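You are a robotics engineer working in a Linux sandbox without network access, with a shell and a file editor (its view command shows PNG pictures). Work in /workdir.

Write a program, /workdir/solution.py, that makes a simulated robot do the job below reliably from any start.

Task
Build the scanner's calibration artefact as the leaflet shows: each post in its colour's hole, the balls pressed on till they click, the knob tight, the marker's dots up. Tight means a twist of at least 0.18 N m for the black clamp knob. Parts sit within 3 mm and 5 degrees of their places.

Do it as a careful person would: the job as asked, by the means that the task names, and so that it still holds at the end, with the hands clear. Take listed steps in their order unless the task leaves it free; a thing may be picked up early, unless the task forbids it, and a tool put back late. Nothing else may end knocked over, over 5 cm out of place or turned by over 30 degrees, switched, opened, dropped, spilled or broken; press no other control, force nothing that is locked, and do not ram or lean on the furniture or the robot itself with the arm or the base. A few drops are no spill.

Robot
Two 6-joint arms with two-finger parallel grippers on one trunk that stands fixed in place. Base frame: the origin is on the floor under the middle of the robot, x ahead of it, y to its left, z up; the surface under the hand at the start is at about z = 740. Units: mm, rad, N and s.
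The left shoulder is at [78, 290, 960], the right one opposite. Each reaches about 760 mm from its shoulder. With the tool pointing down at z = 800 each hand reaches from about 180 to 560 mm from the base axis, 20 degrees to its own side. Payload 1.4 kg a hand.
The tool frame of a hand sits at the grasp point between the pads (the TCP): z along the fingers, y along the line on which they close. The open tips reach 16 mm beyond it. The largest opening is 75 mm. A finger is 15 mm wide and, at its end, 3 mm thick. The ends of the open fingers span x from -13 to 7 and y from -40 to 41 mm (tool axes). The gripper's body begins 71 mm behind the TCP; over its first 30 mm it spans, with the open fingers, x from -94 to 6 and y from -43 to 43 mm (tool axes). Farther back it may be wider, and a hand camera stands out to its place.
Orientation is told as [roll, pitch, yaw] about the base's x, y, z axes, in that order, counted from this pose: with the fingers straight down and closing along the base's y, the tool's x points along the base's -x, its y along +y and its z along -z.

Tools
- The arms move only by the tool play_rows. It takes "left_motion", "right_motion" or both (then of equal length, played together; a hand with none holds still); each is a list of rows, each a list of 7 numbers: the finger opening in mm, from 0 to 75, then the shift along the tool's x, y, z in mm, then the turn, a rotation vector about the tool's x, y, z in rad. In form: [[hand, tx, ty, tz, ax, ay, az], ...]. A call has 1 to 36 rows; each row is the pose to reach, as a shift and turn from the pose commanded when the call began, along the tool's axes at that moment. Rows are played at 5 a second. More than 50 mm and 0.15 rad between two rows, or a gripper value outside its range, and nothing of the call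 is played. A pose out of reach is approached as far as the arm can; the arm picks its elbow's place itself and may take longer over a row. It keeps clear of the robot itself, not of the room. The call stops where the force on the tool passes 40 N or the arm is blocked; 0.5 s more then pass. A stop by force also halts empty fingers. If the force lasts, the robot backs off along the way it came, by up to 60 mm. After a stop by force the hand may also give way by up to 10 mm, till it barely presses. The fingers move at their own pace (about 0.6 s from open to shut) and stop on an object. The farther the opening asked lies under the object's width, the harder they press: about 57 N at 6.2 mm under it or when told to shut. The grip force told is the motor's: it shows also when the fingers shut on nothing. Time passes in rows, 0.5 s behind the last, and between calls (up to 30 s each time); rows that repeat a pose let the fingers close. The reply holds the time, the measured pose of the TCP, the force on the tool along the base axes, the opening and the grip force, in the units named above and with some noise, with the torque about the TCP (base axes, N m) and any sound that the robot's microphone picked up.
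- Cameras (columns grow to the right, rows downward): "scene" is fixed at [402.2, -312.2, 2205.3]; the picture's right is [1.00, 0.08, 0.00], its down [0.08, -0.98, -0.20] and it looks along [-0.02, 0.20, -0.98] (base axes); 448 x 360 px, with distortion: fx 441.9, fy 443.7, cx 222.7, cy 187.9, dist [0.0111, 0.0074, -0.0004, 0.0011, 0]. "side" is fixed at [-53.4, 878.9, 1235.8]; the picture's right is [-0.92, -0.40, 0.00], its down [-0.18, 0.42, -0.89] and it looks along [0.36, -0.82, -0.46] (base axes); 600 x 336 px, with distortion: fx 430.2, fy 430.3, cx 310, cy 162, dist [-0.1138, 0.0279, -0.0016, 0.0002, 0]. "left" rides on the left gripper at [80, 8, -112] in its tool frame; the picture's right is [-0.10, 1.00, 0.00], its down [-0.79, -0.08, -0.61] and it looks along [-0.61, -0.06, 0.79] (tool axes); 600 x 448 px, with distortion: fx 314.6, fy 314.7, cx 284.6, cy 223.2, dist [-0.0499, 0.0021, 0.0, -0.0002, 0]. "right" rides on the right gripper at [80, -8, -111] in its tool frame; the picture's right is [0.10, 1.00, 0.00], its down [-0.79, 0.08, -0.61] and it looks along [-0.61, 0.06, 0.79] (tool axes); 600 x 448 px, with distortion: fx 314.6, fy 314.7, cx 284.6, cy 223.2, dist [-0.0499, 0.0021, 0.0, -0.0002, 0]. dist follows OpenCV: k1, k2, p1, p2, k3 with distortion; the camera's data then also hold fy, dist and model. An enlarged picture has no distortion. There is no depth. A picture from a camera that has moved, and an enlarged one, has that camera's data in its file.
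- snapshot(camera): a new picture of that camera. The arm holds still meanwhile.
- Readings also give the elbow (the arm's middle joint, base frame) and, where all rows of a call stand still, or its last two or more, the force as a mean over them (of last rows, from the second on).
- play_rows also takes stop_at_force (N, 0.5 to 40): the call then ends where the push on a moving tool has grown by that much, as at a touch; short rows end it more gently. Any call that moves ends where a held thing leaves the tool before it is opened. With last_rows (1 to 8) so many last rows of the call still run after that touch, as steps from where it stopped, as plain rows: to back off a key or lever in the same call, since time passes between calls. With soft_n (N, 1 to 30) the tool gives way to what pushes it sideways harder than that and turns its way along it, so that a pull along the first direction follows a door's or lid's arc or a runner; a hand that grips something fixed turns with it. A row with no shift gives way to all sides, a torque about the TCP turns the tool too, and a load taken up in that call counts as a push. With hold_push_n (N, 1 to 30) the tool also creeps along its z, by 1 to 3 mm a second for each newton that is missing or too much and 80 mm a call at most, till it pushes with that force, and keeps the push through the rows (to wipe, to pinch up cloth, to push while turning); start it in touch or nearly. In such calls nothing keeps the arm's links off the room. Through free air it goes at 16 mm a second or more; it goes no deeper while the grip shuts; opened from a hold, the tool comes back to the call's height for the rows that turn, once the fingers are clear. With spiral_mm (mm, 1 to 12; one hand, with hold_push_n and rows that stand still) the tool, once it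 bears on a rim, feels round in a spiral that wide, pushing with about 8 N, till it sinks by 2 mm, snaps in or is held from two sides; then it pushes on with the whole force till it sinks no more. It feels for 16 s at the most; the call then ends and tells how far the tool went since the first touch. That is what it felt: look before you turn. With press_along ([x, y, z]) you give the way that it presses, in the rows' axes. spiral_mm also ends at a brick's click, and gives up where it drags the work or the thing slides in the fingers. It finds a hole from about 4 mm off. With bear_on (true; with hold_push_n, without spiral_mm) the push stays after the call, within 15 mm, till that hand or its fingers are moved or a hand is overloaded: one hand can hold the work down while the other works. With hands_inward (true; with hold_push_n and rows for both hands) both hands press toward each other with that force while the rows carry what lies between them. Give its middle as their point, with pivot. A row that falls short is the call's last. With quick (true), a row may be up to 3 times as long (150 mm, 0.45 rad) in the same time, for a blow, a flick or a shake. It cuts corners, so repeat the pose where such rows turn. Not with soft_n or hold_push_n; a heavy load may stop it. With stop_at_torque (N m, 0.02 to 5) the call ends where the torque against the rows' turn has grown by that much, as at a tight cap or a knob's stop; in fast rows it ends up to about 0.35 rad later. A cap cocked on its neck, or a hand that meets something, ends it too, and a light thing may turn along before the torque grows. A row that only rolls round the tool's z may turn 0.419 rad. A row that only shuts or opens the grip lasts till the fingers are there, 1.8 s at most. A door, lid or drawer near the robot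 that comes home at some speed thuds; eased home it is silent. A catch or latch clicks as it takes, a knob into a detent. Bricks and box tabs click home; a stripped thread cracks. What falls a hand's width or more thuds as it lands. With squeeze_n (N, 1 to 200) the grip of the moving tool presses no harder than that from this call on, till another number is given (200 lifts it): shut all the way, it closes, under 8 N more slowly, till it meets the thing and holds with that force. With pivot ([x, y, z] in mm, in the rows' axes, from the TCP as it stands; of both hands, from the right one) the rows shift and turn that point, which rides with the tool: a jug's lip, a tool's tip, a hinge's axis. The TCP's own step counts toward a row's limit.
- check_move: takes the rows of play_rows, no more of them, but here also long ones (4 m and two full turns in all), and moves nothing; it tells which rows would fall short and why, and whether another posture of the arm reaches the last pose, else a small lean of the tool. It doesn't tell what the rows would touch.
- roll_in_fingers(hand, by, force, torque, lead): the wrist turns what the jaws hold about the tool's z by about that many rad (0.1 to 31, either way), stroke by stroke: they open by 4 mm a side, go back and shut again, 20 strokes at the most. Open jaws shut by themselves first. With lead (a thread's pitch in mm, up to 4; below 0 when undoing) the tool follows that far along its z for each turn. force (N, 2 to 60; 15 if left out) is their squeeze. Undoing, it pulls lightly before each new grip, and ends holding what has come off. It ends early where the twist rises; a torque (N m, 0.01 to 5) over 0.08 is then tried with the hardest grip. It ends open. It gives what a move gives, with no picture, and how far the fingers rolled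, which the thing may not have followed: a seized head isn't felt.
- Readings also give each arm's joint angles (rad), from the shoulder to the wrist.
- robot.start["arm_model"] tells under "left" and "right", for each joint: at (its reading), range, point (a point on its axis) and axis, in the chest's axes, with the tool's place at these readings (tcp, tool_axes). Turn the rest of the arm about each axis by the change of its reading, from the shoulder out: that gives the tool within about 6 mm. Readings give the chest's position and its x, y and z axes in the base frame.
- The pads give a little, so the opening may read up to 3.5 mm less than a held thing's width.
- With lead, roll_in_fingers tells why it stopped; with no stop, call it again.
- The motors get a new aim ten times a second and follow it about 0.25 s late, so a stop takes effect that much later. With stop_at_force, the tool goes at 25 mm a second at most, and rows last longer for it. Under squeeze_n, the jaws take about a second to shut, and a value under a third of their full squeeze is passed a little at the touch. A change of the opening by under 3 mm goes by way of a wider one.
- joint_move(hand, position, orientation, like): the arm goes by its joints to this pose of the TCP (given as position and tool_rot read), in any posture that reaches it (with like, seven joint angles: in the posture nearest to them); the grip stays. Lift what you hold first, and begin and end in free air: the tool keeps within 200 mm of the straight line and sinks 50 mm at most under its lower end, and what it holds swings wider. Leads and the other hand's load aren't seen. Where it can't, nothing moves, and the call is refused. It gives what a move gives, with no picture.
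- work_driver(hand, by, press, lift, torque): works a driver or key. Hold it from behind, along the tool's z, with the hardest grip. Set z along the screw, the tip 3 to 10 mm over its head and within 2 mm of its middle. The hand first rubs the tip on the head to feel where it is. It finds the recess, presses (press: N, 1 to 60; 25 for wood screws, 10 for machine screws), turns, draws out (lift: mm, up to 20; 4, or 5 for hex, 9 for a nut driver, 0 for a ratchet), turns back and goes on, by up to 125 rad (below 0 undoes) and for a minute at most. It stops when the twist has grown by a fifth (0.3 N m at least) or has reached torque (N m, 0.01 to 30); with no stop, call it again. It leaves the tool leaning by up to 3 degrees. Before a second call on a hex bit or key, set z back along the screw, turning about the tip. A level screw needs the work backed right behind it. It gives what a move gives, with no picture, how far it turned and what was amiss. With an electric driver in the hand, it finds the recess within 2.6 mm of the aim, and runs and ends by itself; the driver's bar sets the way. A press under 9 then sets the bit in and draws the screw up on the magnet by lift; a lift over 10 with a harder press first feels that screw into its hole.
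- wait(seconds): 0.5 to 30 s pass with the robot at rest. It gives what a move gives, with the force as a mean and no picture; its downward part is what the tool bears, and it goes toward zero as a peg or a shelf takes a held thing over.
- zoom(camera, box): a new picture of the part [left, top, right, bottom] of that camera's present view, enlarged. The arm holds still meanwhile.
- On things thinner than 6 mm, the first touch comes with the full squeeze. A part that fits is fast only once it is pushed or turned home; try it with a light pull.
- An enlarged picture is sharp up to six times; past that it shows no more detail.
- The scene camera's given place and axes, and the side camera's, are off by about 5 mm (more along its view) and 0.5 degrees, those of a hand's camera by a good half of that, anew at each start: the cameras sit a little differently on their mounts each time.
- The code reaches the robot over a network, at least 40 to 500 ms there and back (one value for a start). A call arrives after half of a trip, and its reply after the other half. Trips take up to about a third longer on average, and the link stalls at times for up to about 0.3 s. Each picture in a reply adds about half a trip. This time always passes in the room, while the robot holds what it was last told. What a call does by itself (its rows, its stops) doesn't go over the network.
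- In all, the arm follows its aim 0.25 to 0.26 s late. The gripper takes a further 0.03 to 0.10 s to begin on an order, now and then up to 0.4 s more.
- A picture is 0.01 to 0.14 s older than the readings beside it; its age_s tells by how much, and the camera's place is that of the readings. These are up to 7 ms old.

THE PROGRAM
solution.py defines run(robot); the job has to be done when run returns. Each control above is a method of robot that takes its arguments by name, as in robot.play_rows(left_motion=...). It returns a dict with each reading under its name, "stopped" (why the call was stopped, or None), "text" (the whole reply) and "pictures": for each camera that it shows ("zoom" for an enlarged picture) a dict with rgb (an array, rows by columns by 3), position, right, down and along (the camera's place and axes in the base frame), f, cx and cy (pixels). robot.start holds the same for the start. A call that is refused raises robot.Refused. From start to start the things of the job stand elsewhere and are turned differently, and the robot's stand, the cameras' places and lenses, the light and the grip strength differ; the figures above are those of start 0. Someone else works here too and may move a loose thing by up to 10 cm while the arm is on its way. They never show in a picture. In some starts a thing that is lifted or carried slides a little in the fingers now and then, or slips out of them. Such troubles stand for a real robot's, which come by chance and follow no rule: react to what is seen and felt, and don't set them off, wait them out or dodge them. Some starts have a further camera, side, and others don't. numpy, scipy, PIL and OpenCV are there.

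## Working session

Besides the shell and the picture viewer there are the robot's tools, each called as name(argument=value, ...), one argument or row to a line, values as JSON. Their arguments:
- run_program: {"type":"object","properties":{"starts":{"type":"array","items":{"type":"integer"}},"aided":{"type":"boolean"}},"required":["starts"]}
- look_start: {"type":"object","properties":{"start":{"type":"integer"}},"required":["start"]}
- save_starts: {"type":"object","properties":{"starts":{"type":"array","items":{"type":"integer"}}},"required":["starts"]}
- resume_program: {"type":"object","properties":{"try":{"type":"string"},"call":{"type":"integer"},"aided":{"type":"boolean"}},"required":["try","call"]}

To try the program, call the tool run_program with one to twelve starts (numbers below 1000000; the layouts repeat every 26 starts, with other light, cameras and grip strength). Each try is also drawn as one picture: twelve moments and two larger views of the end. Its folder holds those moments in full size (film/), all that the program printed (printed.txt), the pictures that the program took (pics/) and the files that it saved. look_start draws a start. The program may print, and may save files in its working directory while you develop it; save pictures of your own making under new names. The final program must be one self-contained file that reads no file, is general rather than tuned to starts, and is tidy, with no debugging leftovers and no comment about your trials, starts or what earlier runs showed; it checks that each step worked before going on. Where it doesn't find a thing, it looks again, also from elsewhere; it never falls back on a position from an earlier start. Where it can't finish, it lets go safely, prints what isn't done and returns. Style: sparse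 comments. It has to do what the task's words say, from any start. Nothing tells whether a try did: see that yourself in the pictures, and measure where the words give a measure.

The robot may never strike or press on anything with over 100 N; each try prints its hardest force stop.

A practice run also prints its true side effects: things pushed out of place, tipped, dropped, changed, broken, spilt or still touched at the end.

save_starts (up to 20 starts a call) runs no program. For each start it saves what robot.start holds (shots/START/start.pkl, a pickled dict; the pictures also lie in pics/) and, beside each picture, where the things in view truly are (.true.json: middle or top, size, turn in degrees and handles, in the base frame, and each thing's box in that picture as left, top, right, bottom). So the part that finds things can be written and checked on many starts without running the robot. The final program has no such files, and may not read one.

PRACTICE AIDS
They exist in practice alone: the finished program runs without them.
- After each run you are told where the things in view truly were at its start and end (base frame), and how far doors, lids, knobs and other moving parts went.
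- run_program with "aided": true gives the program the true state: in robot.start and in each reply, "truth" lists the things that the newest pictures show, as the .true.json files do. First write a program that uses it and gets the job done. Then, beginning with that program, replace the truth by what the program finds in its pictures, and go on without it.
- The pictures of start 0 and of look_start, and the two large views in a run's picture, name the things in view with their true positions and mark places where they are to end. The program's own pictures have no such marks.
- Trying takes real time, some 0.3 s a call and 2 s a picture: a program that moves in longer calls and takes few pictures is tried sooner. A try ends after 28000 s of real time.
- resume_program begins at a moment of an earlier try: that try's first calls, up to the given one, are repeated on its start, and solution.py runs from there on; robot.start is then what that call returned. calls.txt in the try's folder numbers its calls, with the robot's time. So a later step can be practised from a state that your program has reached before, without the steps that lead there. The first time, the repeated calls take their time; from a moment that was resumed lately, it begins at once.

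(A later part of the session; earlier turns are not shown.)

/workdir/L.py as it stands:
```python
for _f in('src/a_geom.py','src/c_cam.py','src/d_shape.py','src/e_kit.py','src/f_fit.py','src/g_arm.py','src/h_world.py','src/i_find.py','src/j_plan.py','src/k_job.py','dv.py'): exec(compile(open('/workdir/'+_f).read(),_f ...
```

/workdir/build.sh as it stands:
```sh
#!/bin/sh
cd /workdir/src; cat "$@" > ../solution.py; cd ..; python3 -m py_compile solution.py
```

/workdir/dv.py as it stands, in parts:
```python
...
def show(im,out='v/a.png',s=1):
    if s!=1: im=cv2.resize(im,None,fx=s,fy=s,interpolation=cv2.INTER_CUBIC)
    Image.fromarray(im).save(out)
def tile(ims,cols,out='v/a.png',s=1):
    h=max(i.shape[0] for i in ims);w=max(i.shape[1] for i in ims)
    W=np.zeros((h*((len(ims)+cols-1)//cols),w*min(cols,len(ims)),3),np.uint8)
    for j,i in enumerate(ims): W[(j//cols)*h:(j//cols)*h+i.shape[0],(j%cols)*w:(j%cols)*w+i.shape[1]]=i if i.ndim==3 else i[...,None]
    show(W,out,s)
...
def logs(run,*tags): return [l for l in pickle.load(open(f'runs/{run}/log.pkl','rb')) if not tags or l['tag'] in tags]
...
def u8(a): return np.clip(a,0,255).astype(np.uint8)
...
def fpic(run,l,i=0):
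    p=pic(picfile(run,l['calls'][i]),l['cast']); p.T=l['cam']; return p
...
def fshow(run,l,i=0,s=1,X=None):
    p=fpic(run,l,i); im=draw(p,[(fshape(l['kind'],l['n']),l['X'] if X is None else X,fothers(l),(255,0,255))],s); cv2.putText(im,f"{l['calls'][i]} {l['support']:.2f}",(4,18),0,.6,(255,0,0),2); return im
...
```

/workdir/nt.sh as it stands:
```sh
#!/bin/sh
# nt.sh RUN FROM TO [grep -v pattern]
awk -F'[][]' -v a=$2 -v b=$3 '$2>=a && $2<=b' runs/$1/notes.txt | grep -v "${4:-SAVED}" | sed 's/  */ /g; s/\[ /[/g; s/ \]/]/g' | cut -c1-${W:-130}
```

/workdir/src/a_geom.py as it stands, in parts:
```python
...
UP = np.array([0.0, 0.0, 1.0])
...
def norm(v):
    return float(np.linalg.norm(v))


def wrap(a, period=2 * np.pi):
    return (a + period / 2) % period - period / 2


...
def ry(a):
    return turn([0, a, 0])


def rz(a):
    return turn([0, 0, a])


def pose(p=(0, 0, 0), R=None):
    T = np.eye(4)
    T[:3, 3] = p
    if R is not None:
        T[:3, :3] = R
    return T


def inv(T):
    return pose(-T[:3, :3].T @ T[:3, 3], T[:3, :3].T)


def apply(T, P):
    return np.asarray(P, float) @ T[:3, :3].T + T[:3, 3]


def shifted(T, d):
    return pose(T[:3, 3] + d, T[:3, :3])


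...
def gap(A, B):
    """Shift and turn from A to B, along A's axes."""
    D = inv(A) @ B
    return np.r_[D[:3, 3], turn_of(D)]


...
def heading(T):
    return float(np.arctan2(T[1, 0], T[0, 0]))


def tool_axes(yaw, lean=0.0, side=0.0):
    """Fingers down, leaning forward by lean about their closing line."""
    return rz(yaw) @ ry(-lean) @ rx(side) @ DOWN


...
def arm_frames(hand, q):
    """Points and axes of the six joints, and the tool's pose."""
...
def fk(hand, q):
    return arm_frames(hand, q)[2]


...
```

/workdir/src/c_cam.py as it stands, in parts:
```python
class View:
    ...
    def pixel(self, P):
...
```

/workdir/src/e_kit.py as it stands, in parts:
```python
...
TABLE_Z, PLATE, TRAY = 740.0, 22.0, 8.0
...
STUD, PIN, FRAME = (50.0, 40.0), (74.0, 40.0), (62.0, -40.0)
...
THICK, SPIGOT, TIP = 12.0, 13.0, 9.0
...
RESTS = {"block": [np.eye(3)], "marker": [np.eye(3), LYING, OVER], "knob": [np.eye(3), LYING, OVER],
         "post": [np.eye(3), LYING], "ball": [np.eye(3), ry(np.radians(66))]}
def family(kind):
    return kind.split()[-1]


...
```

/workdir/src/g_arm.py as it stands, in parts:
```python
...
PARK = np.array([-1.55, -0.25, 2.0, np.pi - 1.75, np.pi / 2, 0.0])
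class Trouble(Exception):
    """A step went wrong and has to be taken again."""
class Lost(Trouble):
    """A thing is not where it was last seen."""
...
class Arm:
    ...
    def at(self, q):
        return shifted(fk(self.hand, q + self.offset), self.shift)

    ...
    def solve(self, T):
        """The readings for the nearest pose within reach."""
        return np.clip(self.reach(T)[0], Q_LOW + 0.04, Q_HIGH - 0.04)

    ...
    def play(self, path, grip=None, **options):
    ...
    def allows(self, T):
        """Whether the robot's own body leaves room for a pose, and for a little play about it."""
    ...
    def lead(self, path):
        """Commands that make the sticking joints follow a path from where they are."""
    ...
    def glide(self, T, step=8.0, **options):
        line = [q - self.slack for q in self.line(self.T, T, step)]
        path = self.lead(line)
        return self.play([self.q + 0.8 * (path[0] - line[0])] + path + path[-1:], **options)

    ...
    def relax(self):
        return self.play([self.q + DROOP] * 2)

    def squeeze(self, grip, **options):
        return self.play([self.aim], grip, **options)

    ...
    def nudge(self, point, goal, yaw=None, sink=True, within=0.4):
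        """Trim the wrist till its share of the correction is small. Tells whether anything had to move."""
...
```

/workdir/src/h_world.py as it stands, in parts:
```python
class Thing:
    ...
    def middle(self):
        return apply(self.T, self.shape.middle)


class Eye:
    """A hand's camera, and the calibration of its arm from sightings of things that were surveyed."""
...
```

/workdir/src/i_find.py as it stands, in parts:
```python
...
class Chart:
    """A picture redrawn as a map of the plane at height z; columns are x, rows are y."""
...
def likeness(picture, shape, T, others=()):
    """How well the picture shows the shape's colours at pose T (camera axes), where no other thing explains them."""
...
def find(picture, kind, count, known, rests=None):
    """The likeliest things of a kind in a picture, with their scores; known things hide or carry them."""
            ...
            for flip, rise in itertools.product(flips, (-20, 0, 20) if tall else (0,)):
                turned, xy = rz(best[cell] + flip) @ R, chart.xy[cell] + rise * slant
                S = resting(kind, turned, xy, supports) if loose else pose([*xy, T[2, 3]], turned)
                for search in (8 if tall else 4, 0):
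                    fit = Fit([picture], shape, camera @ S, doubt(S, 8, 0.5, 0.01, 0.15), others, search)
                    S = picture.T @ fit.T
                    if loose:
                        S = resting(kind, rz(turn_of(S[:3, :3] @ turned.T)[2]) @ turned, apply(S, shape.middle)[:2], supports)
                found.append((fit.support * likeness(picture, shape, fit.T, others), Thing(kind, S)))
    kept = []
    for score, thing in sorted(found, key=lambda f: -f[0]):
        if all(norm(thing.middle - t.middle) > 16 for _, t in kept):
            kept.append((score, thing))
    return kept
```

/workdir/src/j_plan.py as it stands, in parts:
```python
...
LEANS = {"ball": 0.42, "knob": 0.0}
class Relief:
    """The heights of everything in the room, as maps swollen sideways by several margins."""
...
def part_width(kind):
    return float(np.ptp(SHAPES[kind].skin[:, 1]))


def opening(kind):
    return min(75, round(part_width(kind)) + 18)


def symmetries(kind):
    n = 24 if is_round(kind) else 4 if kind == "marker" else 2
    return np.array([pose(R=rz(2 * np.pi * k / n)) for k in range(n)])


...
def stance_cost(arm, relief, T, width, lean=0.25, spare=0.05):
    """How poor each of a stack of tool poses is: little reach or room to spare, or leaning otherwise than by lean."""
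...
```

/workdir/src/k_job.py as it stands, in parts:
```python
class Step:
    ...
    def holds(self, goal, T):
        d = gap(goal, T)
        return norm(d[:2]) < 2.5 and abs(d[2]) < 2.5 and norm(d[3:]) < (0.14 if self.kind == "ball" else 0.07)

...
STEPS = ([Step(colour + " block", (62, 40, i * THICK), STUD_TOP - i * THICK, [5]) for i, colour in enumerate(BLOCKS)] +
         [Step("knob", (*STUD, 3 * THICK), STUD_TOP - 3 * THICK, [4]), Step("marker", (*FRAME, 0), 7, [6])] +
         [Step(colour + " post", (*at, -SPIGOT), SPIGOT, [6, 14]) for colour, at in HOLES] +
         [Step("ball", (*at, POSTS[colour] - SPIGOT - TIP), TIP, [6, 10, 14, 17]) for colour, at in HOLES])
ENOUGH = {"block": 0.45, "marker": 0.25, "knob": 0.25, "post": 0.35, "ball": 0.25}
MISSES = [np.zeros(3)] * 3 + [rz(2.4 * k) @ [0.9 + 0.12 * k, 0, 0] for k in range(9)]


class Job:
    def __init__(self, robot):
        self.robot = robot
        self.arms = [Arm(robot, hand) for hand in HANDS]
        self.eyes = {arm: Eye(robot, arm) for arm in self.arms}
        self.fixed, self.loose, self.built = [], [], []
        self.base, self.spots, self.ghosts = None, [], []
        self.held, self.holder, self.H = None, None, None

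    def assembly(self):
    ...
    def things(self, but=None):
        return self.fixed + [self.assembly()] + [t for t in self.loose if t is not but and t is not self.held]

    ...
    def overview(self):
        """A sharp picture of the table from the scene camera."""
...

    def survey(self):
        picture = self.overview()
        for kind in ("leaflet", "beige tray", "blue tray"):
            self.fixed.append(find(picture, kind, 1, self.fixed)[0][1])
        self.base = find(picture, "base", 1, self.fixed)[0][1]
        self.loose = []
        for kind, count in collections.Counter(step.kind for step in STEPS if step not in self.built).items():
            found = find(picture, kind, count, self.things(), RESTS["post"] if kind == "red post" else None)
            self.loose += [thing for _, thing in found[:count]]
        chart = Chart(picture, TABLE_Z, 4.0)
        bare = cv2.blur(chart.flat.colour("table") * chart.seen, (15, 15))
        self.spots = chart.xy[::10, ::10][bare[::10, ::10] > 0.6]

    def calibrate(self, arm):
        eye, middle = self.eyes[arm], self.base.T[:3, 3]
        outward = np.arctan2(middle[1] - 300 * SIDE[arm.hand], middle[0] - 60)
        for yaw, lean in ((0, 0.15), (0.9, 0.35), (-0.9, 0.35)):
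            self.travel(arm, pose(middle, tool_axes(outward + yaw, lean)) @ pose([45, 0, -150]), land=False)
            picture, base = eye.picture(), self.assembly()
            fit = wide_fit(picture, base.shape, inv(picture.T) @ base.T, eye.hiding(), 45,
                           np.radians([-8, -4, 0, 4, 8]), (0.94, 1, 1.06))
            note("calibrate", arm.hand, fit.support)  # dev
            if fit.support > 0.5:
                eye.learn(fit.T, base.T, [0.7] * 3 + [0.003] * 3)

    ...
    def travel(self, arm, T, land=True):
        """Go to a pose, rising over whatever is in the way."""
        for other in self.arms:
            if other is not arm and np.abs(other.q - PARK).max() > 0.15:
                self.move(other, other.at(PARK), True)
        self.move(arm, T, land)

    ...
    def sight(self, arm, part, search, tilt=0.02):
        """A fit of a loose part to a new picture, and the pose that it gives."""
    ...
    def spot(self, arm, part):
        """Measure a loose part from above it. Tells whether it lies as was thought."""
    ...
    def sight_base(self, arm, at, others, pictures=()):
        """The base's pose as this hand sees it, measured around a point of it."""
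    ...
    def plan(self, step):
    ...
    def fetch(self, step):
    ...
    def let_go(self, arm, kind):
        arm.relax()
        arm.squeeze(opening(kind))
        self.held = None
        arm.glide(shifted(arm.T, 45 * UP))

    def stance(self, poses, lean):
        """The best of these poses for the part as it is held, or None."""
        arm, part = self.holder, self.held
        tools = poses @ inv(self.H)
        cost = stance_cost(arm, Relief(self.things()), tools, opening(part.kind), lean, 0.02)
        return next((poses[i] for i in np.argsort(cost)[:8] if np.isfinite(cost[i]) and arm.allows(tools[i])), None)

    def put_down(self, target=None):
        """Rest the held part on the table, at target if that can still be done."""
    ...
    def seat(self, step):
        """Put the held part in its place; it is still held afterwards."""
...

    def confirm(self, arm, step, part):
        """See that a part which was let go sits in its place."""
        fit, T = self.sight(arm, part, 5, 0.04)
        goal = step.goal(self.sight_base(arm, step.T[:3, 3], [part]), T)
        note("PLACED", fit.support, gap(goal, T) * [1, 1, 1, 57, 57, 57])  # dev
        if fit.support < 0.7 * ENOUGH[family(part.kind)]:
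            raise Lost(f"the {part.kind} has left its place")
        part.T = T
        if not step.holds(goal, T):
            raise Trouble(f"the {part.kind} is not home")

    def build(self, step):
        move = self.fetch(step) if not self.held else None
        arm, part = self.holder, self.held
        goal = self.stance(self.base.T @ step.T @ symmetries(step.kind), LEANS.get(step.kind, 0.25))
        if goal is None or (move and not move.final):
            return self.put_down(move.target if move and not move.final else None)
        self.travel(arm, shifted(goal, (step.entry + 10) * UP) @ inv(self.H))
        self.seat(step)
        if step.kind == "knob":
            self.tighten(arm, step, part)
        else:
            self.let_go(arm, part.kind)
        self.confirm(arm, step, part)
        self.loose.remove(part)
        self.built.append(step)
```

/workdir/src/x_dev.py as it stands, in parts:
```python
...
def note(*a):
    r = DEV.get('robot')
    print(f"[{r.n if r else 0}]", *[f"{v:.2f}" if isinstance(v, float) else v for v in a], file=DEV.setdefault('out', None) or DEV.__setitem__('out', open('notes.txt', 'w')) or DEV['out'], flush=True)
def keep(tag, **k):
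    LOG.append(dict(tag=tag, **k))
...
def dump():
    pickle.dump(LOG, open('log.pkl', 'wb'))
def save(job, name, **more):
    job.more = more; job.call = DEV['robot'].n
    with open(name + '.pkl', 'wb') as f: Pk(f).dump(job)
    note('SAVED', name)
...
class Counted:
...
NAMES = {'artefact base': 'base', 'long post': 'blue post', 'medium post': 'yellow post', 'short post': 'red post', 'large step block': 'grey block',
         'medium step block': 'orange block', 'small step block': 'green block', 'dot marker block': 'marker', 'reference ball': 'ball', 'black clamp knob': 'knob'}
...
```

```bash
cd /workdir
python3 - <<'E'
s=open('src/k_job.py').read()
a=s.index("    def confirm(")
s=s[:a]+'''    def confirm(self, arm, step, part):
        """See that a part which was let go sits in its place."""
        for look in range(3):
            if look:
                arm.glide(shifted(arm.T @ pose(R=rz(0.2 * (-1) ** look)), 10 * UP))
            fit, T = self.sight(arm, part, 5, 0.04)
            goal = step.goal(self.sight_base(arm, step.T[:3, 3], [part]), T)
            note("PLACED", fit.support, gap(goal, T) * [1, 1, 1, 57, 57, 57])  # dev
            seen = fit.support > 0.7 * ENOUGH[family(part.kind)]
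            if seen and (step.holds(goal, T) or part.kind == "ball" and norm(gap(goal, T)[:3]) < 7):
                return
        self.placed = None
        if not seen:
            raise Lost(f"the {part.kind} has left its place")
        part.T = T
        raise Trouble(f"the {part.kind} is not home")

    # The knob

    def turning_stance(self, part):
        """The arm, the grip and the first and last yaw of the longest stroke about the stud."""
        relief, yaws = Relief(self.things(part)), np.radians(np.arange(360, -360, -6))
        foot, options = apply(self.base.T, [*STUD, 3 * THICK]), []
        for arm, lean in itertools.product(self.arms, np.radians(np.arange(0, 49, 6))):
            G = pose(18.5 * UP, tool_axes(0, lean)) @ pose([1, 0, -7])
            tools = np.array([pose(foot, rz(yaw)) @ G for yaw in yaws])
            run = longest(np.isfinite(stance_cost(arm, relief, tools, 50, 0, 0.07)))
            options.append((min(len(run), 34) - 14 * lean, arm, G, run, tools))
        for _, arm, G, run, tools in sorted(options, key=lambda o: -o[0])[:6]:
            probes = run[np.linspace(0, len(run) - 1, 2 + len(run) // 5).astype(int)] if len(run) else run
            probes = probes[longest([arm.allows(tools[i]) for i in probes])]
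            if len(probes) and probes[-1] - probes[0] >= 3:
                return arm, G, yaws[probes[0]], yaws[probes[-1]]
        raise Trouble("no hand can turn the knob")

    def tighten(self, step, part):
        """Screw the knob down, stroke by stroke, till two strokes in a row end on its torque."""
        arm, G, first, last = self.turning_stance(part)
        note("turning", arm.hand, np.degrees([first, last, np.arccos(-G[2, 2])]))  # dev
        arm.grip, stops, turned = 50, 0, 0.0
        self.travel(arm, pose(part.T[:3, 3] + 40 * UP, rz(first)) @ G)

        def sweep(start, end, sink, **options):
            line = [pose(foot - sink * t * UP, rz(start + t * (end - start))) @ G
                    for t in np.linspace(0, 1, 2 + int(abs(end - start) / 0.11))[1:]]
            path = arm.lead([arm.solve(T) for T in line])
            return arm.play(path + path[-1:], **options)

        while turned < 10 * 2 * np.pi:
            fit, T = self.sight(arm, part, 5, 0.01)
            axis = step.goal(self.sight_base(arm, step.T[:3, 3], [part]), T)[:3, 3]
            note("knob", fit.support, T[:3, 3] - axis, np.degrees(turned))  # dev
            if fit.support < 0.7 * ENOUGH["knob"] or norm((T[:3, 3] - axis)[:2]) > 6:
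                self.placed = None
                raise Lost("the knob has left the stud")
            foot = axis + np.clip(T[2, 3] - axis[2], 0, 6) * UP
            part.T, grasp = pose(foot), pose(foot, rz(first)) @ G
            if norm(grasp[:3, 3] - arm.T[:3, 3]) > 6:
                arm.glide(grasp)
            arm.nudge((0, 0, 0), grasp[:3, 3], sink=False, within=2.0)
            arm.squeeze(0.0)
            if abs(arm.width - part_width("knob")) > 4:
                self.let_go(arm, "knob")
                raise Trouble("the fingers missed the knob")
            stopped = sweep(first, last, 3.0, stop_at_torque=TIGHT)
            now = (first + last) / 2 + wrap(heading(arm.T @ inv(G)) - (first + last) / 2)
            note("stroke", np.degrees(first - now), arm.reply[arm.hand + "_torque"], stopped)  # dev
            turned += max(first - now, 0.3)
            stops = stops + 1 if "torque" in (stopped or "") and foot[2] - axis[2] < 3 else 0
            if stops > 1 and first - now < 0.6:
                self.let_go(arm, "knob")
                part.T = pose(axis)
                return arm
            arm.relax()
            arm.squeeze(50)
            sweep(now, first, 0.0)
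        raise Trouble("the knob does not get tight")

    # The job

    def build(self, step):
        if not self.placed:
            move = self.fetch(step) if not self.held else None
            arm, part = self.holder, self.held
            goal = self.stance(self.base.T @ step.T @ symmetries(step.kind), LEANS.get(step.kind, 0.25))
            if goal is None or (move and not move.final):
                return self.put_down(move.target if move and not move.final else None)
            self.travel(arm, shifted(goal, (step.entry + 10) * UP) @ inv(self.H))
            self.seat(step)
            part.T, self.placed = arm.T @ self.H, part
            self.let_go(arm, part.kind)
        part = self.placed
        self.confirm(self.tighten(step, part) if step.kind == "knob" else self.holder, step, part)
        self.loose, self.placed = [t for t in self.loose if t is not part], None
        self.built.append(step)

    def withdraw(self):
        """Lift the hands off whatever they are at."""
        for arm in self.arms:
            if np.abs(arm.q - PARK).max() > 0.15:
                arm.relax()
                if not (self.held and self.holder is arm):
                    arm.squeeze(min(75, max(arm.grip, arm.width + 16)))
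                arm.glide(shifted(arm.T, 45 * UP))

    def park(self):
        for arm in sorted(self.arms, key=lambda a: -np.abs(a.q - PARK).max()):
            if np.abs(arm.q - PARK).max() > 0.15:
                self.move(arm, arm.at(PARK), False)

    def recover(self, trouble, again):
        self.withdraw()
        if isinstance(trouble, Lost):
            self.park()
            self.survey()
        elif self.held and again:
            self.put_down()

    def work(self):
        for arm in self.arms:
            arm.play([PARK] * 3)
        self.survey()
        for arm in self.arms:
            self.calibrate(arm)
        save(self, "cal")  # dev
        for step in STEPS:
            self.finish(step)
            save(self, f"done{len(self.built)}")  # dev

    def finish(self, step):
        trouble, count = None, 0
        for _ in range(14):
            try:
                if trouble:
                    self.recover(trouble, count % 2 == 0)
                trouble = None
                self.build(step)
            except (Trouble, self.robot.Refused) as error:
                trouble, count = error, count + 1
                note("TROUBLE", repr(error))  # dev
            if step in self.built:
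                return
        raise Trouble(f"gave up on the {step.kind}: {trouble}")
'''
s=s.replace('''MISSES = [''','''TIGHT = 0.35
MISSES = [''')
s=s.replace('''class Job:''','''def longest(flags):
    """The indices of the longest run of true flags."""
    labels, count = ndimage.label(np.asarray(flags, bool))
    return max((np.flatnonzero(labels == k + 1) for k in range(count)), key=len, default=np.zeros(0, int))


class Job:''')
s=s.replace('''        self.held, self.holder, self.H = None, None, None
''','''        self.held, self.holder, self.H, self.plain, self.placed = None, None, None, 0.0, None
''')
s=s.replace('ENOUGH = {"block": 0.45,','ENOUGH = {"block": 0.48,')
a=s.index("    def survey("); b=s.index("        chart = Chart(picture, TABLE_Z, 4.0)")
s=s[:a]+'''    def survey(self):
        picture = self.overview()
        self.fixed, self.loose = [], [t for t in (self.held, self.placed) if t]
        for kind in ("leaflet", "beige tray", "blue tray"):
            self.fixed.append(find(picture, kind, 1, self.fixed)[0][1])
        self.base = find(picture, "base", 1, self.fixed)[0][1]
        wanted = collections.Counter(step.kind for step in STEPS if step not in self.built)
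        for kind, count in (wanted - collections.Counter(t.kind for t in self.loose)).items():
            self.loose += self.likeliest(picture, kind, count)
'''+s[b:]
s=s.replace('''    def calibrate(self, arm):''','''    def likeliest(self, picture, kind, count):
        """Parts of a kind in a picture; less likely are overturned ones, and those that a hand has looked for in vain."""
        rests = RESTS[family(kind)][:1 if kind == "ball" else None]
        found = []
        for score, thing in find(picture, kind, count, self.things(), rests):
            misses = sum(t.kind == kind and norm(gap(t.T, thing.T)[:3]) < 12 for t in self.ghosts)
            found.append((score * 0.5 ** misses, thing))
        found.sort(key=lambda f: -f[0])
        note("found", kind, [(round(s, 2), t.middle.round().tolist(), round(t.T[2, 2])) for s, t in found[:count + 1]])  # dev
        return [thing for _, thing in found[:count]]

    def calibrate(self, arm):''')
open('src/k_job.py','w').write(s)
s=open('src/i_find.py').read()
s=s.replace("found.append((fit.support * likeness(picture, shape, fit.T, others), Thing(kind, S)))","odds = 1.0 if R[2, 2] > 0.99 or family(kind) == \"post\" else 0.75\n                found.append((odds * fit.support * likeness(picture, shape, fit.T, others), Thing(kind, S)))")
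open('src/i_find.py','w').write(s)
E
cat > src/e20.py <<'E'

def run(robot):
    robot = Counted(robot)
    try:
        job = Job(robot)
        for arm in job.arms: arm.play([PARK] * 3)
        job.survey()
        for arm in job.arms: job.calibrate(arm)
        save(job, 'cal')
        for part in job.loose:
            if part.kind != 'ball' and part.T[2, 2] > 0.999: continue
            step = next(s for s in STEPS if s.kind == part.kind)
            move = plan(job.arms, Relief(job.things(part)), part, job.base.T @ step.T, [], Arm.allows)
            if not move.arm: note('NO PLAN', part.kind, part.middle); continue
            arm = move.arm; arm.grip = opening(part.kind)
            try:
                job.travel(arm, shifted(part.T @ move.grip, 55 * UP))
                job.spot(arm, part)
                t = min([x for x in robot.truth if NAMES.get(x['name']) == part.kind], key=lambda x: norm(np.subtract(x['centre'], part.middle)))
                note('TRUE', part.kind, part.middle, np.degrees(np.arccos(part.T[2, 2])), t); keep('true', call=robot.n, t=t)
                if part.kind == 'ball':
                    arm.glide(shifted(part.T @ move.grip, 30 * UP) @ pose(R=ry(0.3))); job.spot(arm, part); keep('true', call=robot.n, t=t)
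            except Trouble as e: note('TROUBLE', repr(e))
    finally:
        dump()
E
./build.sh $(cat lib.txt) e20.py
```

```text
(no output)
```

run_program(
  starts=[1,2,3,10],
  aided=true,
)

```text
start 1: the program ran to its end; ended at 159 s after 87 calls; force stops 0; side effects: none; picture: runs/023_start1/film.png
truly, at the start (base frame, mm): artefact base middle [349.0, -60.0, 775.0], turned -97.0 degrees; long post middle [486.0, 278.0, 796.0], turned -90.0 degrees; medium post middle [486.0, 353.0, 785.0], turned -90.0 degrees; short post middle [395.0, 324.0, 774.0], turned 38.0 degrees; medium post middle [486.0, 203.0, 785.0], turned -90.0 degrees; short post middle [269.0, 203.0, 774.0], turned -47.0 degrees; large step block middle [291.0, 366.0, 754.0], turned 88.0 degrees; medium step block middle [548.0, 224.0, 753.0], turned 112.0 degrees; small step block middle [543.0, -9.0, 746.0], turned 172.0 degrees; dot marker block middle [359.0, -414.0, 759.0], turned -93.0 degrees; reference ball middle [390.0, -315.0, 766.0], turned 156.0 degrees; reference ball middle [238.0, -337.0, 758.0], turned 26.0 degrees; reference ball middle [530.0, -158.0, 755.0], turned 59.0 degrees; reference ball middle [582.0, -336.0, 758.0], turned 101.0 degrees; reference ball middle [644.0, -349.0, 758.0], turned -6.0 degrees; black clamp knob middle [402.0, 103.0, 752.0], turned 173.0 degrees
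truly, at the end (base frame, mm): artefact base middle [349.0, -60.0, 775.0], turned -97.0 degrees; long post middle [486.0, 278.0, 796.0], turned -90.0 degrees; medium post middle [486.0, 353.0, 785.0], turned -90.0 degrees; short post middle [395.0, 324.0, 774.0], turned 38.0 degrees; medium post middle [486.0, 203.0, 785.0], turned -90.0 degrees; short post middle [269.0, 203.0, 774.0], turned -47.0 degrees; large step block middle [291.0, 366.0, 754.0], turned 88.0 degrees; medium step block middle [548.0, 224.0, 753.0], turned 112.0 degrees; small step block middle [543.0, -9.0, 746.0], turned 172.0 degrees; dot marker block middle [359.0, -414.0, 759.0], turned -93.0 degrees; reference ball middle [390.0, -315.0, 766.0], turned 156.0 degrees; reference ball middle [238.0, -337.0, 758.0], turned 26.0 degrees; reference ball middle [530.0, -158.0, 755.0], turned 59.0 degrees; reference ball middle [582.0, -336.0, 758.0], turned 101.0 degrees; reference ball middle [644.0, -349.0, 758.0], turned -6.0 degrees; black clamp knob middle [402.0, 103.0, 752.0], turned 173.0 degrees

start 2: the program ran to its end; ended at 126 s after 59 calls; force stops 0; side effects: none; picture: runs/023_start2/film.png
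truly, at the start (base frame, mm): artefact base middle [464.0, 17.0, 775.0], turned -1.0 degrees; long post middle [482.0, 305.0, 796.0], turned -90.0 degrees; medium post middle [482.0, 380.0, 785.0], turned -90.0 degrees; short post middle [588.0, 198.0, 766.0], turned 112.0 degrees; medium post middle [482.0, 230.0, 785.0], turned -90.0 degrees; short post middle [453.0, 242.0, 774.0], turned 92.0 degrees; large step block middle [314.0, 250.0, 754.0], turned -164.0 degrees; medium step block middle [237.0, 377.0, 750.0], turned -84.0 degrees; small step block middle [287.0, -109.0, 746.0], turned -140.0 degrees; dot marker block middle [295.0, -374.0, 759.0], turned -100.0 degrees; reference ball middle [597.0, -202.0, 758.0], turned 138.0 degrees; reference ball middle [573.0, -134.0, 758.0], turned -105.0 degrees; reference ball middle [576.0, -275.0, 758.0], turned -6.0 degrees; reference ball middle [463.0, -99.0, 754.0], turned -26.0 degrees; reference ball middle [402.0, -332.0, 766.0], turned -38.0 degrees; black clamp knob middle [569.0, 305.0, 752.0], turned -32.0 degrees
truly, at the end (base frame, mm): artefact base middle [464.0, 17.0, 775.0], turned -1.0 degrees; long post middle [482.0, 305.0, 796.0], turned -90.0 degrees; medium post middle [482.0, 380.0, 785.0], turned -90.0 degrees; short post middle [588.0, 198.0, 766.0], turned 112.0 degrees; medium post middle [482.0, 230.0, 785.0], turned -90.0 degrees; short post middle [453.0, 242.0, 774.0], turned 92.0 degrees; large step block middle [314.0, 250.0, 754.0], turned -164.0 degrees; medium step block middle [237.0, 377.0, 750.0], turned -84.0 degrees; small step block middle [287.0, -109.0, 746.0], turned -140.0 degrees; dot marker block middle [295.0, -374.0, 759.0], turned -100.0 degrees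; reference ball middle [597.0, -202.0, 758.0], turned 138.0 degrees; reference ball middle [573.0, -134.0, 758.0], turned -105.0 degrees; reference ball middle [576.0, -275.0, 758.0], turned -6.0 degrees; reference ball middle [463.0, -99.0, 754.0], turned -26.0 degrees; reference ball middle [402.0, -332.0, 766.0], turned -38.0 degrees; black clamp knob middle [569.0, 305.0, 752.0], turned -32.0 degrees

start 3: the program ran to its end; ended at 164 s after 68 calls; force stops 0; side effects: none; picture: runs/023_start3/film.png
truly, at the start (base frame, mm): artefact base middle [425.0, -23.0, 775.0], turned -90.0 degrees; long post middle [441.0, 277.0, 796.0], turned -88.0 degrees; medium post middle [438.0, 352.0, 785.0], turned -88.0 degrees; short post middle [186.0, 206.0, 766.0], turned 76.0 degrees; medium post middle [444.0, 202.0, 785.0], turned -88.0 degrees; short post middle [590.0, 349.0, 766.0], turned 77.0 degrees; large step block middle [525.0, 273.0, 751.0], turned 20.0 degrees; medium step block middle [215.0, 74.0, 746.0], turned 151.0 degrees; small step block middle [289.0, -484.0, 746.0], turned 149.0 degrees; dot marker block middle [217.0, -104.0, 751.0], turned 169.0 degrees; reference ball middle [388.0, -250.0, 766.0], turned 174.0 degrees; reference ball middle [562.0, -432.0, 758.0], turned 8.0 degrees; reference ball middle [317.0, -241.0, 766.0], turned 73.0 degrees; reference ball middle [370.0, -166.0, 755.0], turned -44.0 degrees; reference ball middle [271.0, -18.0, 758.0], turned 175.0 degrees; black clamp knob middle [415.0, 460.0, 752.0], turned 38.0 degrees
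truly, at the end (base frame, mm): artefact base middle [425.0, -23.0, 775.0], turned -90.0 degrees; long post middle [441.0, 277.0, 796.0], turned -88.0 degrees; medium post middle [438.0, 352.0, 785.0], turned -88.0 degrees; short post middle [186.0, 206.0, 766.0], turned 76.0 degrees; medium post middle [444.0, 202.0, 785.0], turned -88.0 degrees; short post middle [590.0, 349.0, 766.0], turned 77.0 degrees; large step block middle [525.0, 273.0, 751.0], turned 20.0 degrees; medium step block middle [215.0, 74.0, 746.0], turned 151.0 degrees; small step block middle [289.0, -484.0, 746.0], turned 149.0 degrees; dot marker block middle [217.0, -104.0, 751.0], turned 169.0 degrees; reference ball middle [388.0, -250.0, 766.0], turned 174.0 degrees; reference ball middle [562.0, -432.0, 758.0], turned 8.0 degrees; reference ball middle [317.0, -241.0, 766.0], turned 73.0 degrees; reference ball middle [370.0, -166.0, 755.0], turned -44.0 degrees; reference ball middle [271.0, -18.0, 758.0], turned 175.0 degrees; black clamp knob middle [415.0, 460.0, 752.0], turned 38.0 degrees

start 10: the program ran to its end; ended at 176 s after 77 calls; force stops 0; side effects: none; picture: runs/023_start10/film.png
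truly, at the start (base frame, mm): artefact base middle [420.0, -121.0, 775.0], turned -17.0 degrees; long post middle [482.0, 205.0, 796.0], turned -90.0 degrees; medium post middle [482.0, 280.0, 785.0], turned -90.0 degrees; short post middle [517.0, 205.0, 774.0], turned 5.0 degrees; medium post middle [482.0, 130.0, 785.0], turned -90.0 degrees; short post middle [322.0, 51.0, 766.0], turned 0.0 degrees; large step block middle [239.0, 255.0, 751.0], turned -79.0 degrees; medium step block middle [348.0, 273.0, 754.0], turned -98.0 degrees; small step block middle [598.0, -327.0, 746.0], turned -148.0 degrees; dot marker block middle [379.0, -272.0, 757.0], turned 15.0 degrees; reference ball middle [299.0, -585.0, 758.0], turned 73.0 degrees; reference ball middle [657.0, -529.0, 758.0], turned -160.0 degrees; reference ball middle [482.0, -367.0, 766.0], turned -169.0 degrees; reference ball middle [262.0, -199.0, 755.0], turned 20.0 degrees; reference ball middle [241.0, -471.0, 758.0], turned -106.0 degrees; black clamp knob middle [556.0, 57.0, 752.0], turned 90.0 degrees
truly, at the end (base frame, mm): artefact base middle [420.0, -121.0, 775.0], turned -17.0 degrees; long post middle [482.0, 205.0, 796.0], turned -90.0 degrees; medium post middle [482.0, 280.0, 785.0], turned -90.0 degrees; short post middle [517.0, 205.0, 774.0], turned 5.0 degrees; medium post middle [482.0, 130.0, 785.0], turned -90.0 degrees; short post middle [322.0, 51.0, 766.0], turned 0.0 degrees; large step block middle [239.0, 255.0, 751.0], turned -79.0 degrees; medium step block middle [348.0, 273.0, 754.0], turned -98.0 degrees; small step block middle [598.0, -327.0, 746.0], turned -148.0 degrees; dot marker block middle [379.0, -272.0, 757.0], turned 15.0 degrees; reference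 ball middle [299.0, -585.0, 758.0], turned 73.0 degrees; reference ball middle [657.0, -529.0, 758.0], turned -160.0 degrees; reference ball middle [482.0, -367.0, 766.0], turned -169.0 degrees; reference ball middle [262.0, -199.0, 755.0], turned 20.0 degrees; reference ball middle [241.0, -471.0, 758.0], turned -106.0 degrees; black clamp knob middle [556.0, 57.0, 752.0], turned 90.0 degrees
```

```bash
cd /workdir; for s in 1 2 3 10; do echo == $s; W=250 ./nt.sh 023_start$s 0 999 'SAVED\|CREPT\|calibrate\|found' | sed "s/{'name'.*'centre': /c/; s/'size.*'yaw':/yaw/; s/'foot_top.*//; s/'//g" | cut -c1-110 | grep -v "sight ball 0.[3-9]"; done; grep found runs/023_start1/notes.txt | cut -c1-260
```

```text
== 1
[35] sight orange block 0.71 [4.59 -2.84 2.25] [-0.87 3.75 0.48]
[35] TRUE orange block [544.67 225.73 752.37] 11.88 c[548.0, 224.0, 753.0], yaw 112.0, tilt: 12, 
[40] TRUE ball [380.8 -319.87 766.73] 0.08 c[390.0, -315.0, 766.0], yaw 156.0, tilt: 0, 
[67] TRUE ball [225.15 -340.64 762.48] 0.04 c[238.0, -337.0, 758.0], yaw 26.0, tilt: 0, 
[73] TRUE ball [567.4 -340.46 755.32] 0.15 c[582.0, -336.0, 758.0], yaw 101.0, tilt: 0, 
[79] TRUE ball [629.66 -351.83 756.06] 0.65 c[644.0, -349.0, 758.0], yaw -6.0, tilt: 0, 
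[85] TRUE ball [519.62 -160.74 752.66] 0.17 c[530.0, -158.0, 755.0], yaw 59.0, tilt: 67, 
== 2
[29] NO PLAN orange block [238.57 374.28 751.06]
[33] TRUE ball [401.32 -332.89 766.87] 0.71 c[402.0, -332.0, 766.0], yaw -38.0, tilt: 0, 
[39] TRUE ball [461.36 -99.82 754.04] 0.08 c[463.0, -99.0, 754.0], yaw -26.0, tilt: 66, 
[45] TRUE ball [595.19 -202.57 759.02] 0.58 c[597.0, -202.0, 758.0], yaw 138.0, tilt: 0, 
[51] TRUE ball [571.28 -137.29 758.86] 0.64 c[573.0, -134.0, 758.0], yaw -105.0, tilt: 0, 
[57] TRUE ball [572.79 -274.39 758.57] 0.67 c[576.0, -275.0, 758.0], yaw -6.0, tilt: 0, 
== 3
[36] sight grey block 0.63 [-3.85 10.7 -0.68] [2.47 1.21 0.16]
[36] TRUE grey block [532.06 279.18 749.32] 6.01 c[525.0, 273.0, 751.0], yaw 20.0, tilt: 6, 
[41] TRUE ball [397.16 -253.53 767.14] 0.02 c[388.0, -250.0, 766.0], yaw 174.0, tilt: 0, 
[47] TRUE ball [325.37 -244.55 767.12] 0.01 c[317.0, -241.0, 766.0], yaw 73.0, tilt: 0, 
[53] TRUE ball [569.23 -436.37 760.3] 0.35 c[562.0, -432.0, 758.0], yaw 8.0, tilt: 0, 
[58] reply play_rows the right forearm leant on something, up to 17 N | stopped in row 15 (right hand): the ar
[58] TROUBLE Trouble(stopped in row 15 (right hand): the arm was blocked; the commanded pose is now the measur
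[66] TRUE ball [278.67 -25.68 762.93] 0.23 c[271.0, -18.0, 758.0], yaw 175.0, tilt: 0, 
== 10
[40] sight grey block 0.33 [-9.18 6.61 -4.43] [-0.04 2.11 0.01]
[40] TROUBLE Lost(the grey block is not where it was)
[45] sight marker 0.49 [-4.36 -7.06 -1.7] [-2.87 0.99 0.19]
[45] TRUE marker [371.24 -281.25 754.29] 14.61 c[379.0, -272.0, 757.0], yaw 15.0, tilt: 14, 
[49] TRUE ball [476.63 -374.46 769.2] 0.06 c[482.0, -367.0, 766.0], yaw -169.0, tilt: 0, 
[55] TRUE ball [231.42 -475.34 757.9] 0.07 c[241.0, -471.0, 758.0], yaw -106.0, tilt: 0, 
[62] TRUE ball [292.35 -592.41 761.8] 0.16 c[299.0, -585.0, 758.0], yaw 73.0, tilt: 0, 
[69] sight ball 0.11 [10.34 -8.11 6.11] [-0.01 -0.01 -0.]
[69] TROUBLE Lost(the ball is not where it was)
[75] sight ball 0.29 [-8.11 -1.21 -3.86] [-0. -0.01 0.]
[75] TRUE ball [253.02 -208.04 756.42] 0.03 c[262.0, -199.0, 755.0], yaw 20.0, tilt: 90, 
[77] sight ball 0.29 [-3.3 -1.84 -0.39] [-0.08 0.04 -0.]
[12] found grey block [(0.72, [284.0, 371.0, 757.0], 1), (0.18, [373.0, 371.0, 763.0], 1)]
[12] found orange block [(0.78, [541.0, 226.0, 751.0], 1), (0.26, [558.0, 218.0, 750.0], 1)]
[12] found green block [(0.63, [535.0, -8.0, 746.0], 1), (0.19, [559.0, -12.0, 746.0], 1)]
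[12] found knob [(0.52, [393.0, 105.0, 754.0], 1), (0.16, [179.0, 606.0, 753.0], 0)]
[12] found marker [(0.74, [347.0, -415.0, 759.0], 1), (0.52, [525.0, 369.0, 769.0], 0)]
[12] found red post [(0.51, [260.0, 207.0, 776.0], 1), (0.48, [388.0, 329.0, 775.0], 1), (0.17, [261.0, 207.0, 758.0], 0)]
[12] found yellow post [(0.67, [480.0, 358.0, 784.0], 1), (0.56, [479.0, 206.0, 784.0], 1), (0.18, [559.0, 220.0, 748.0], 0)]
[12] found blue post [(0.24, [480.0, 282.0, 795.0], 1), (0.07, [414.0, 33.0, 809.0], 1)]
[12] found ball [(0.64, [379.0, -316.0, 768.0], 1), (0.53, [223.0, -338.0, 760.0], 1), (0.51, [571.0, -338.0, 760.0], 1), (0.5, [633.0, -351.0, 760.0], 1), (0.41, [521.0, -159.0, 760.0], 1), (0.23, [396.0, 106.0, 760.0], 1)]
```

```bash
cd /workdir && cat > t22.py <<'E'
exec(open('L.py').read())
DEVSTEPS=STEPS
g=lambda im,k=0.7:u8(255*(im/255.)**k)
ims=[]
for s,c in ((10,40),(10,69),(10,75),(10,77),(1,85),(1,87),(2,39),(2,41)):
    run=f'023_start{s}'; l=[l for l in logs(run) if l.get('calls',[0])[0]==c][-1]; ims.append(g(fshow(run,l))[:, 50:550])
tile(ims,4,s=0.62)
E
python3 t22.py; grep "^\[58\]" runs/023_start3/notes.txt | cut -c1-300; sed -n '54,60p' runs/023_start3/calls.txt; ls runs/023_start3/film
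```

```text
[58]    reply play_rows the right forearm leant on something, up to 17 N | stopped in row 15 (right hand): the arm was blocked; the commanded pose is now the measured one
[58] TROUBLE Trouble('stopped in row 15 (right hand): the arm was blocked; the commanded pose is now the measured one')
54 139.4 s play_rows
55 139.5 s zoom
56 140.0 s check_move
57 140.0 s check_move
58 143.7 s play_rows
59 144.0 s check_move
60 144.1 s check_move
00_0s.png
01_8s.png
02_48s.png
03_59s.png
04_77s.png
05_82s.png
06_98s.png
07_106s.png
08_120s.png
09_136s.png
10_144s.png
11_164s.png
```

View /workdir/v/a.png

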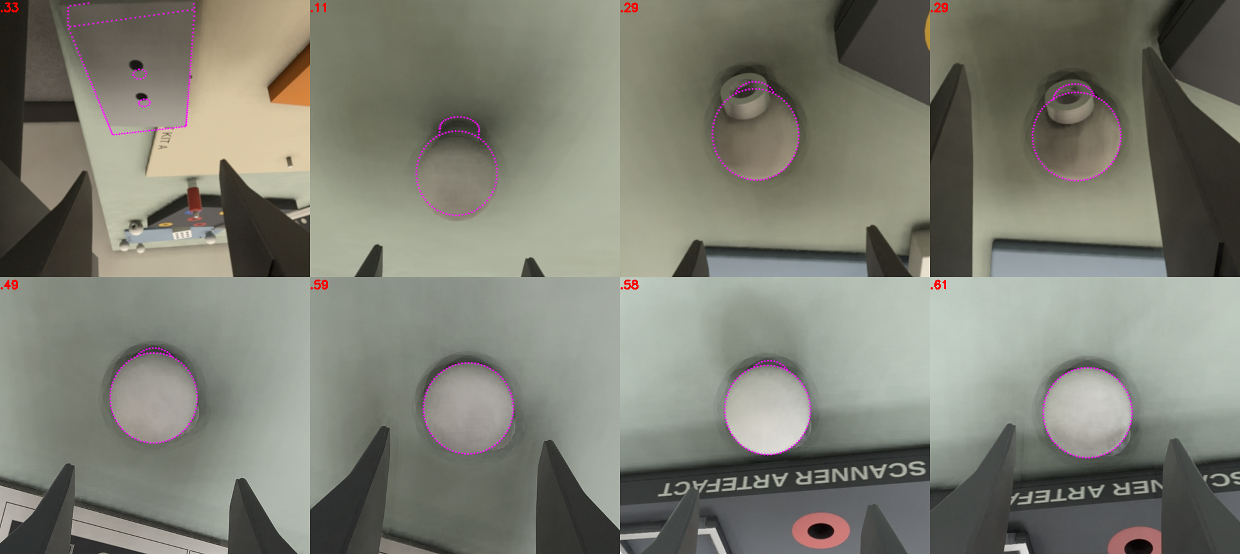

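```bash
cd /workdir && cat > t23.py <<'E'
exec(open('L.py').read())
DEVSTEPS=STEPS
ims=[];ed=[]
for s,c in ((10,69),(1,85),(1,87),(2,39),(2,41)):
    run=f'023_start{s}'; l=[l for l in logs(run) if l.get('calls',[0])[0]==c][-1]; p=fpic(run,l); u=p.pixel(apply(l['X'],[0,0,20])).astype(int)
    cr=p.rgb[u[1]-120:u[1]+120,u[0]-120:u[0]+120].astype(np.float32); m=cr.mean((0,1)); ims.append(u8((cr-m)*4+128))
    sm=cv2.GaussianBlur(cr,(0,0),1.3); gm=np.sqrt(sum((cv2.Sobel(sm,-1,i,1-i)/8)**2 for i in(0,1)).mean(-1)); ed.append(u8(gm*90)); print(np.median(gm),(cr-cv2.GaussianBlur(cr,(0,0),2)).std(),p.f)
f=[cv2.resize(np.array(Image.open(f'runs/023_start3/film/{n}.png').convert('RGB')),(600,480)) for n in('09_136s','10_144s')]
tile(ims+ed,5); a=np.array(Image.open('v/a.png')); show(np.vstack([a,np.hstack(f)]))
E
python3 t23.py
```

```text
0.5136605 1.1322503 [690.1 690.1]
0.52382684 2.9338815 [783.1 783.1]
0.5500549 2.9397213 [747.9 747.9]
0.8951042 7.5701866 [789.3 789.3]
1.0067871 4.6021895 [719.8 719.8]
```

View /workdir/v/a.png

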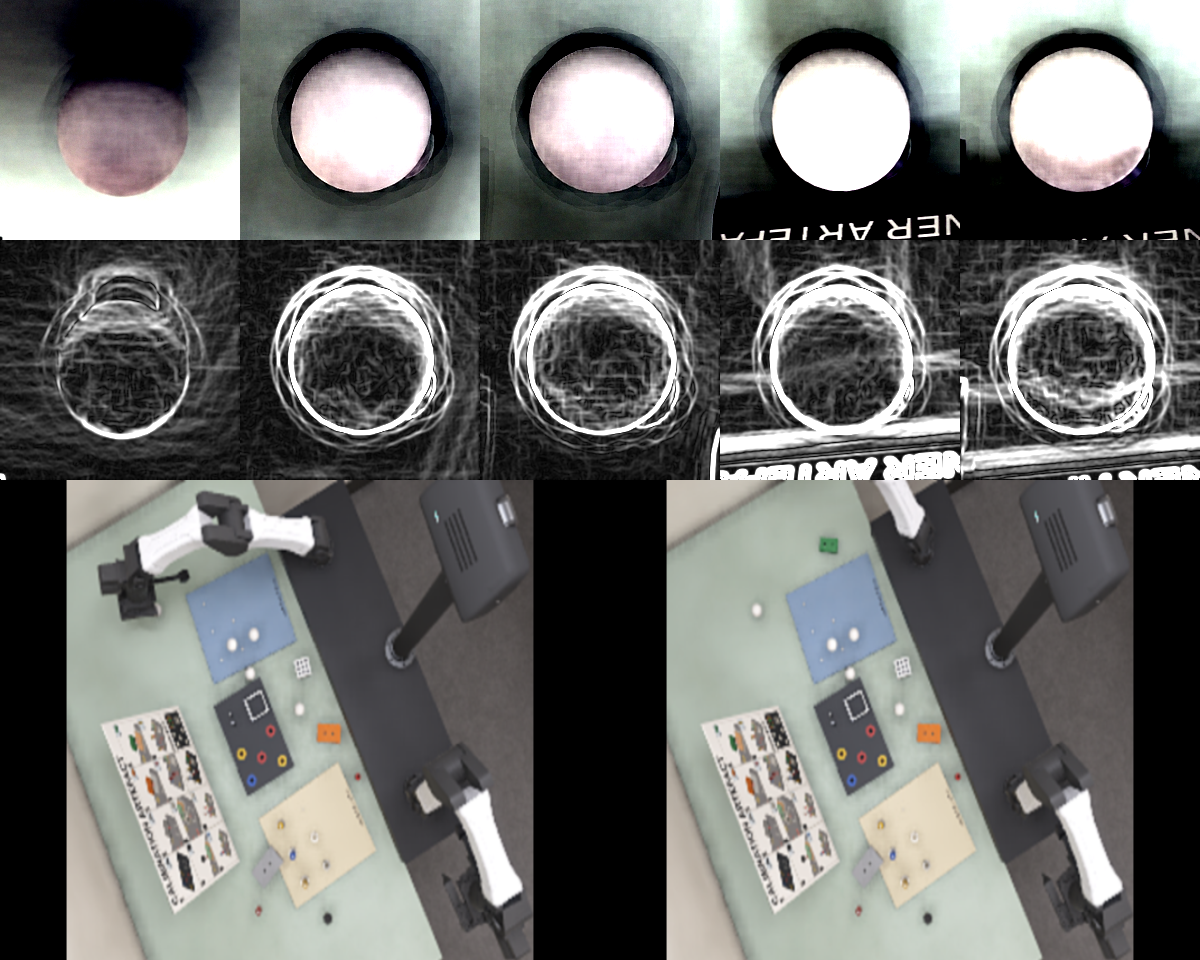

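```bash
cd /workdir && ls shots/3/pics; python3 - <<'E'
exec(open('L.py').read())
ims=[np.array(Image.open(f).convert('RGB')) for f in sorted(glob.glob('shots/3/pics/*side.png'))+['runs/023_start3/pics/004_scene.png']+sorted(glob.glob('shots/3/pics/*right.png'))]
ims.append(np.array(Image.open('runs/023_start3/film/10_144s.png').convert('RGB')))
tile(ims,2,s=1)
print([i.shape for i in ims]); print(fk('right',PARK)[:3,3], arm_frames('right',PARK)[0])
E
```

```text
000_left.json
000_left.png
000_left.true.json
000_right.json
000_right.png
000_right.true.json
000_scene.json
000_scene.png
000_scene.true.json
000_side.json
000_side.png
000_side.true.json
[(336, 600, 3), (360, 448, 3), (448, 600, 3), (400, 640, 3)]
[  63.38 -462.42  990.87] [[  60.   -300.    960.  ]
 [  60.42 -320.    960.  ]
 [  59.06 -254.7  1215.79]
 [  64.29 -506.41 1231.17]
 [  64.29 -506.41 1157.17]
 [  64.29 -506.41 1157.17]]
```

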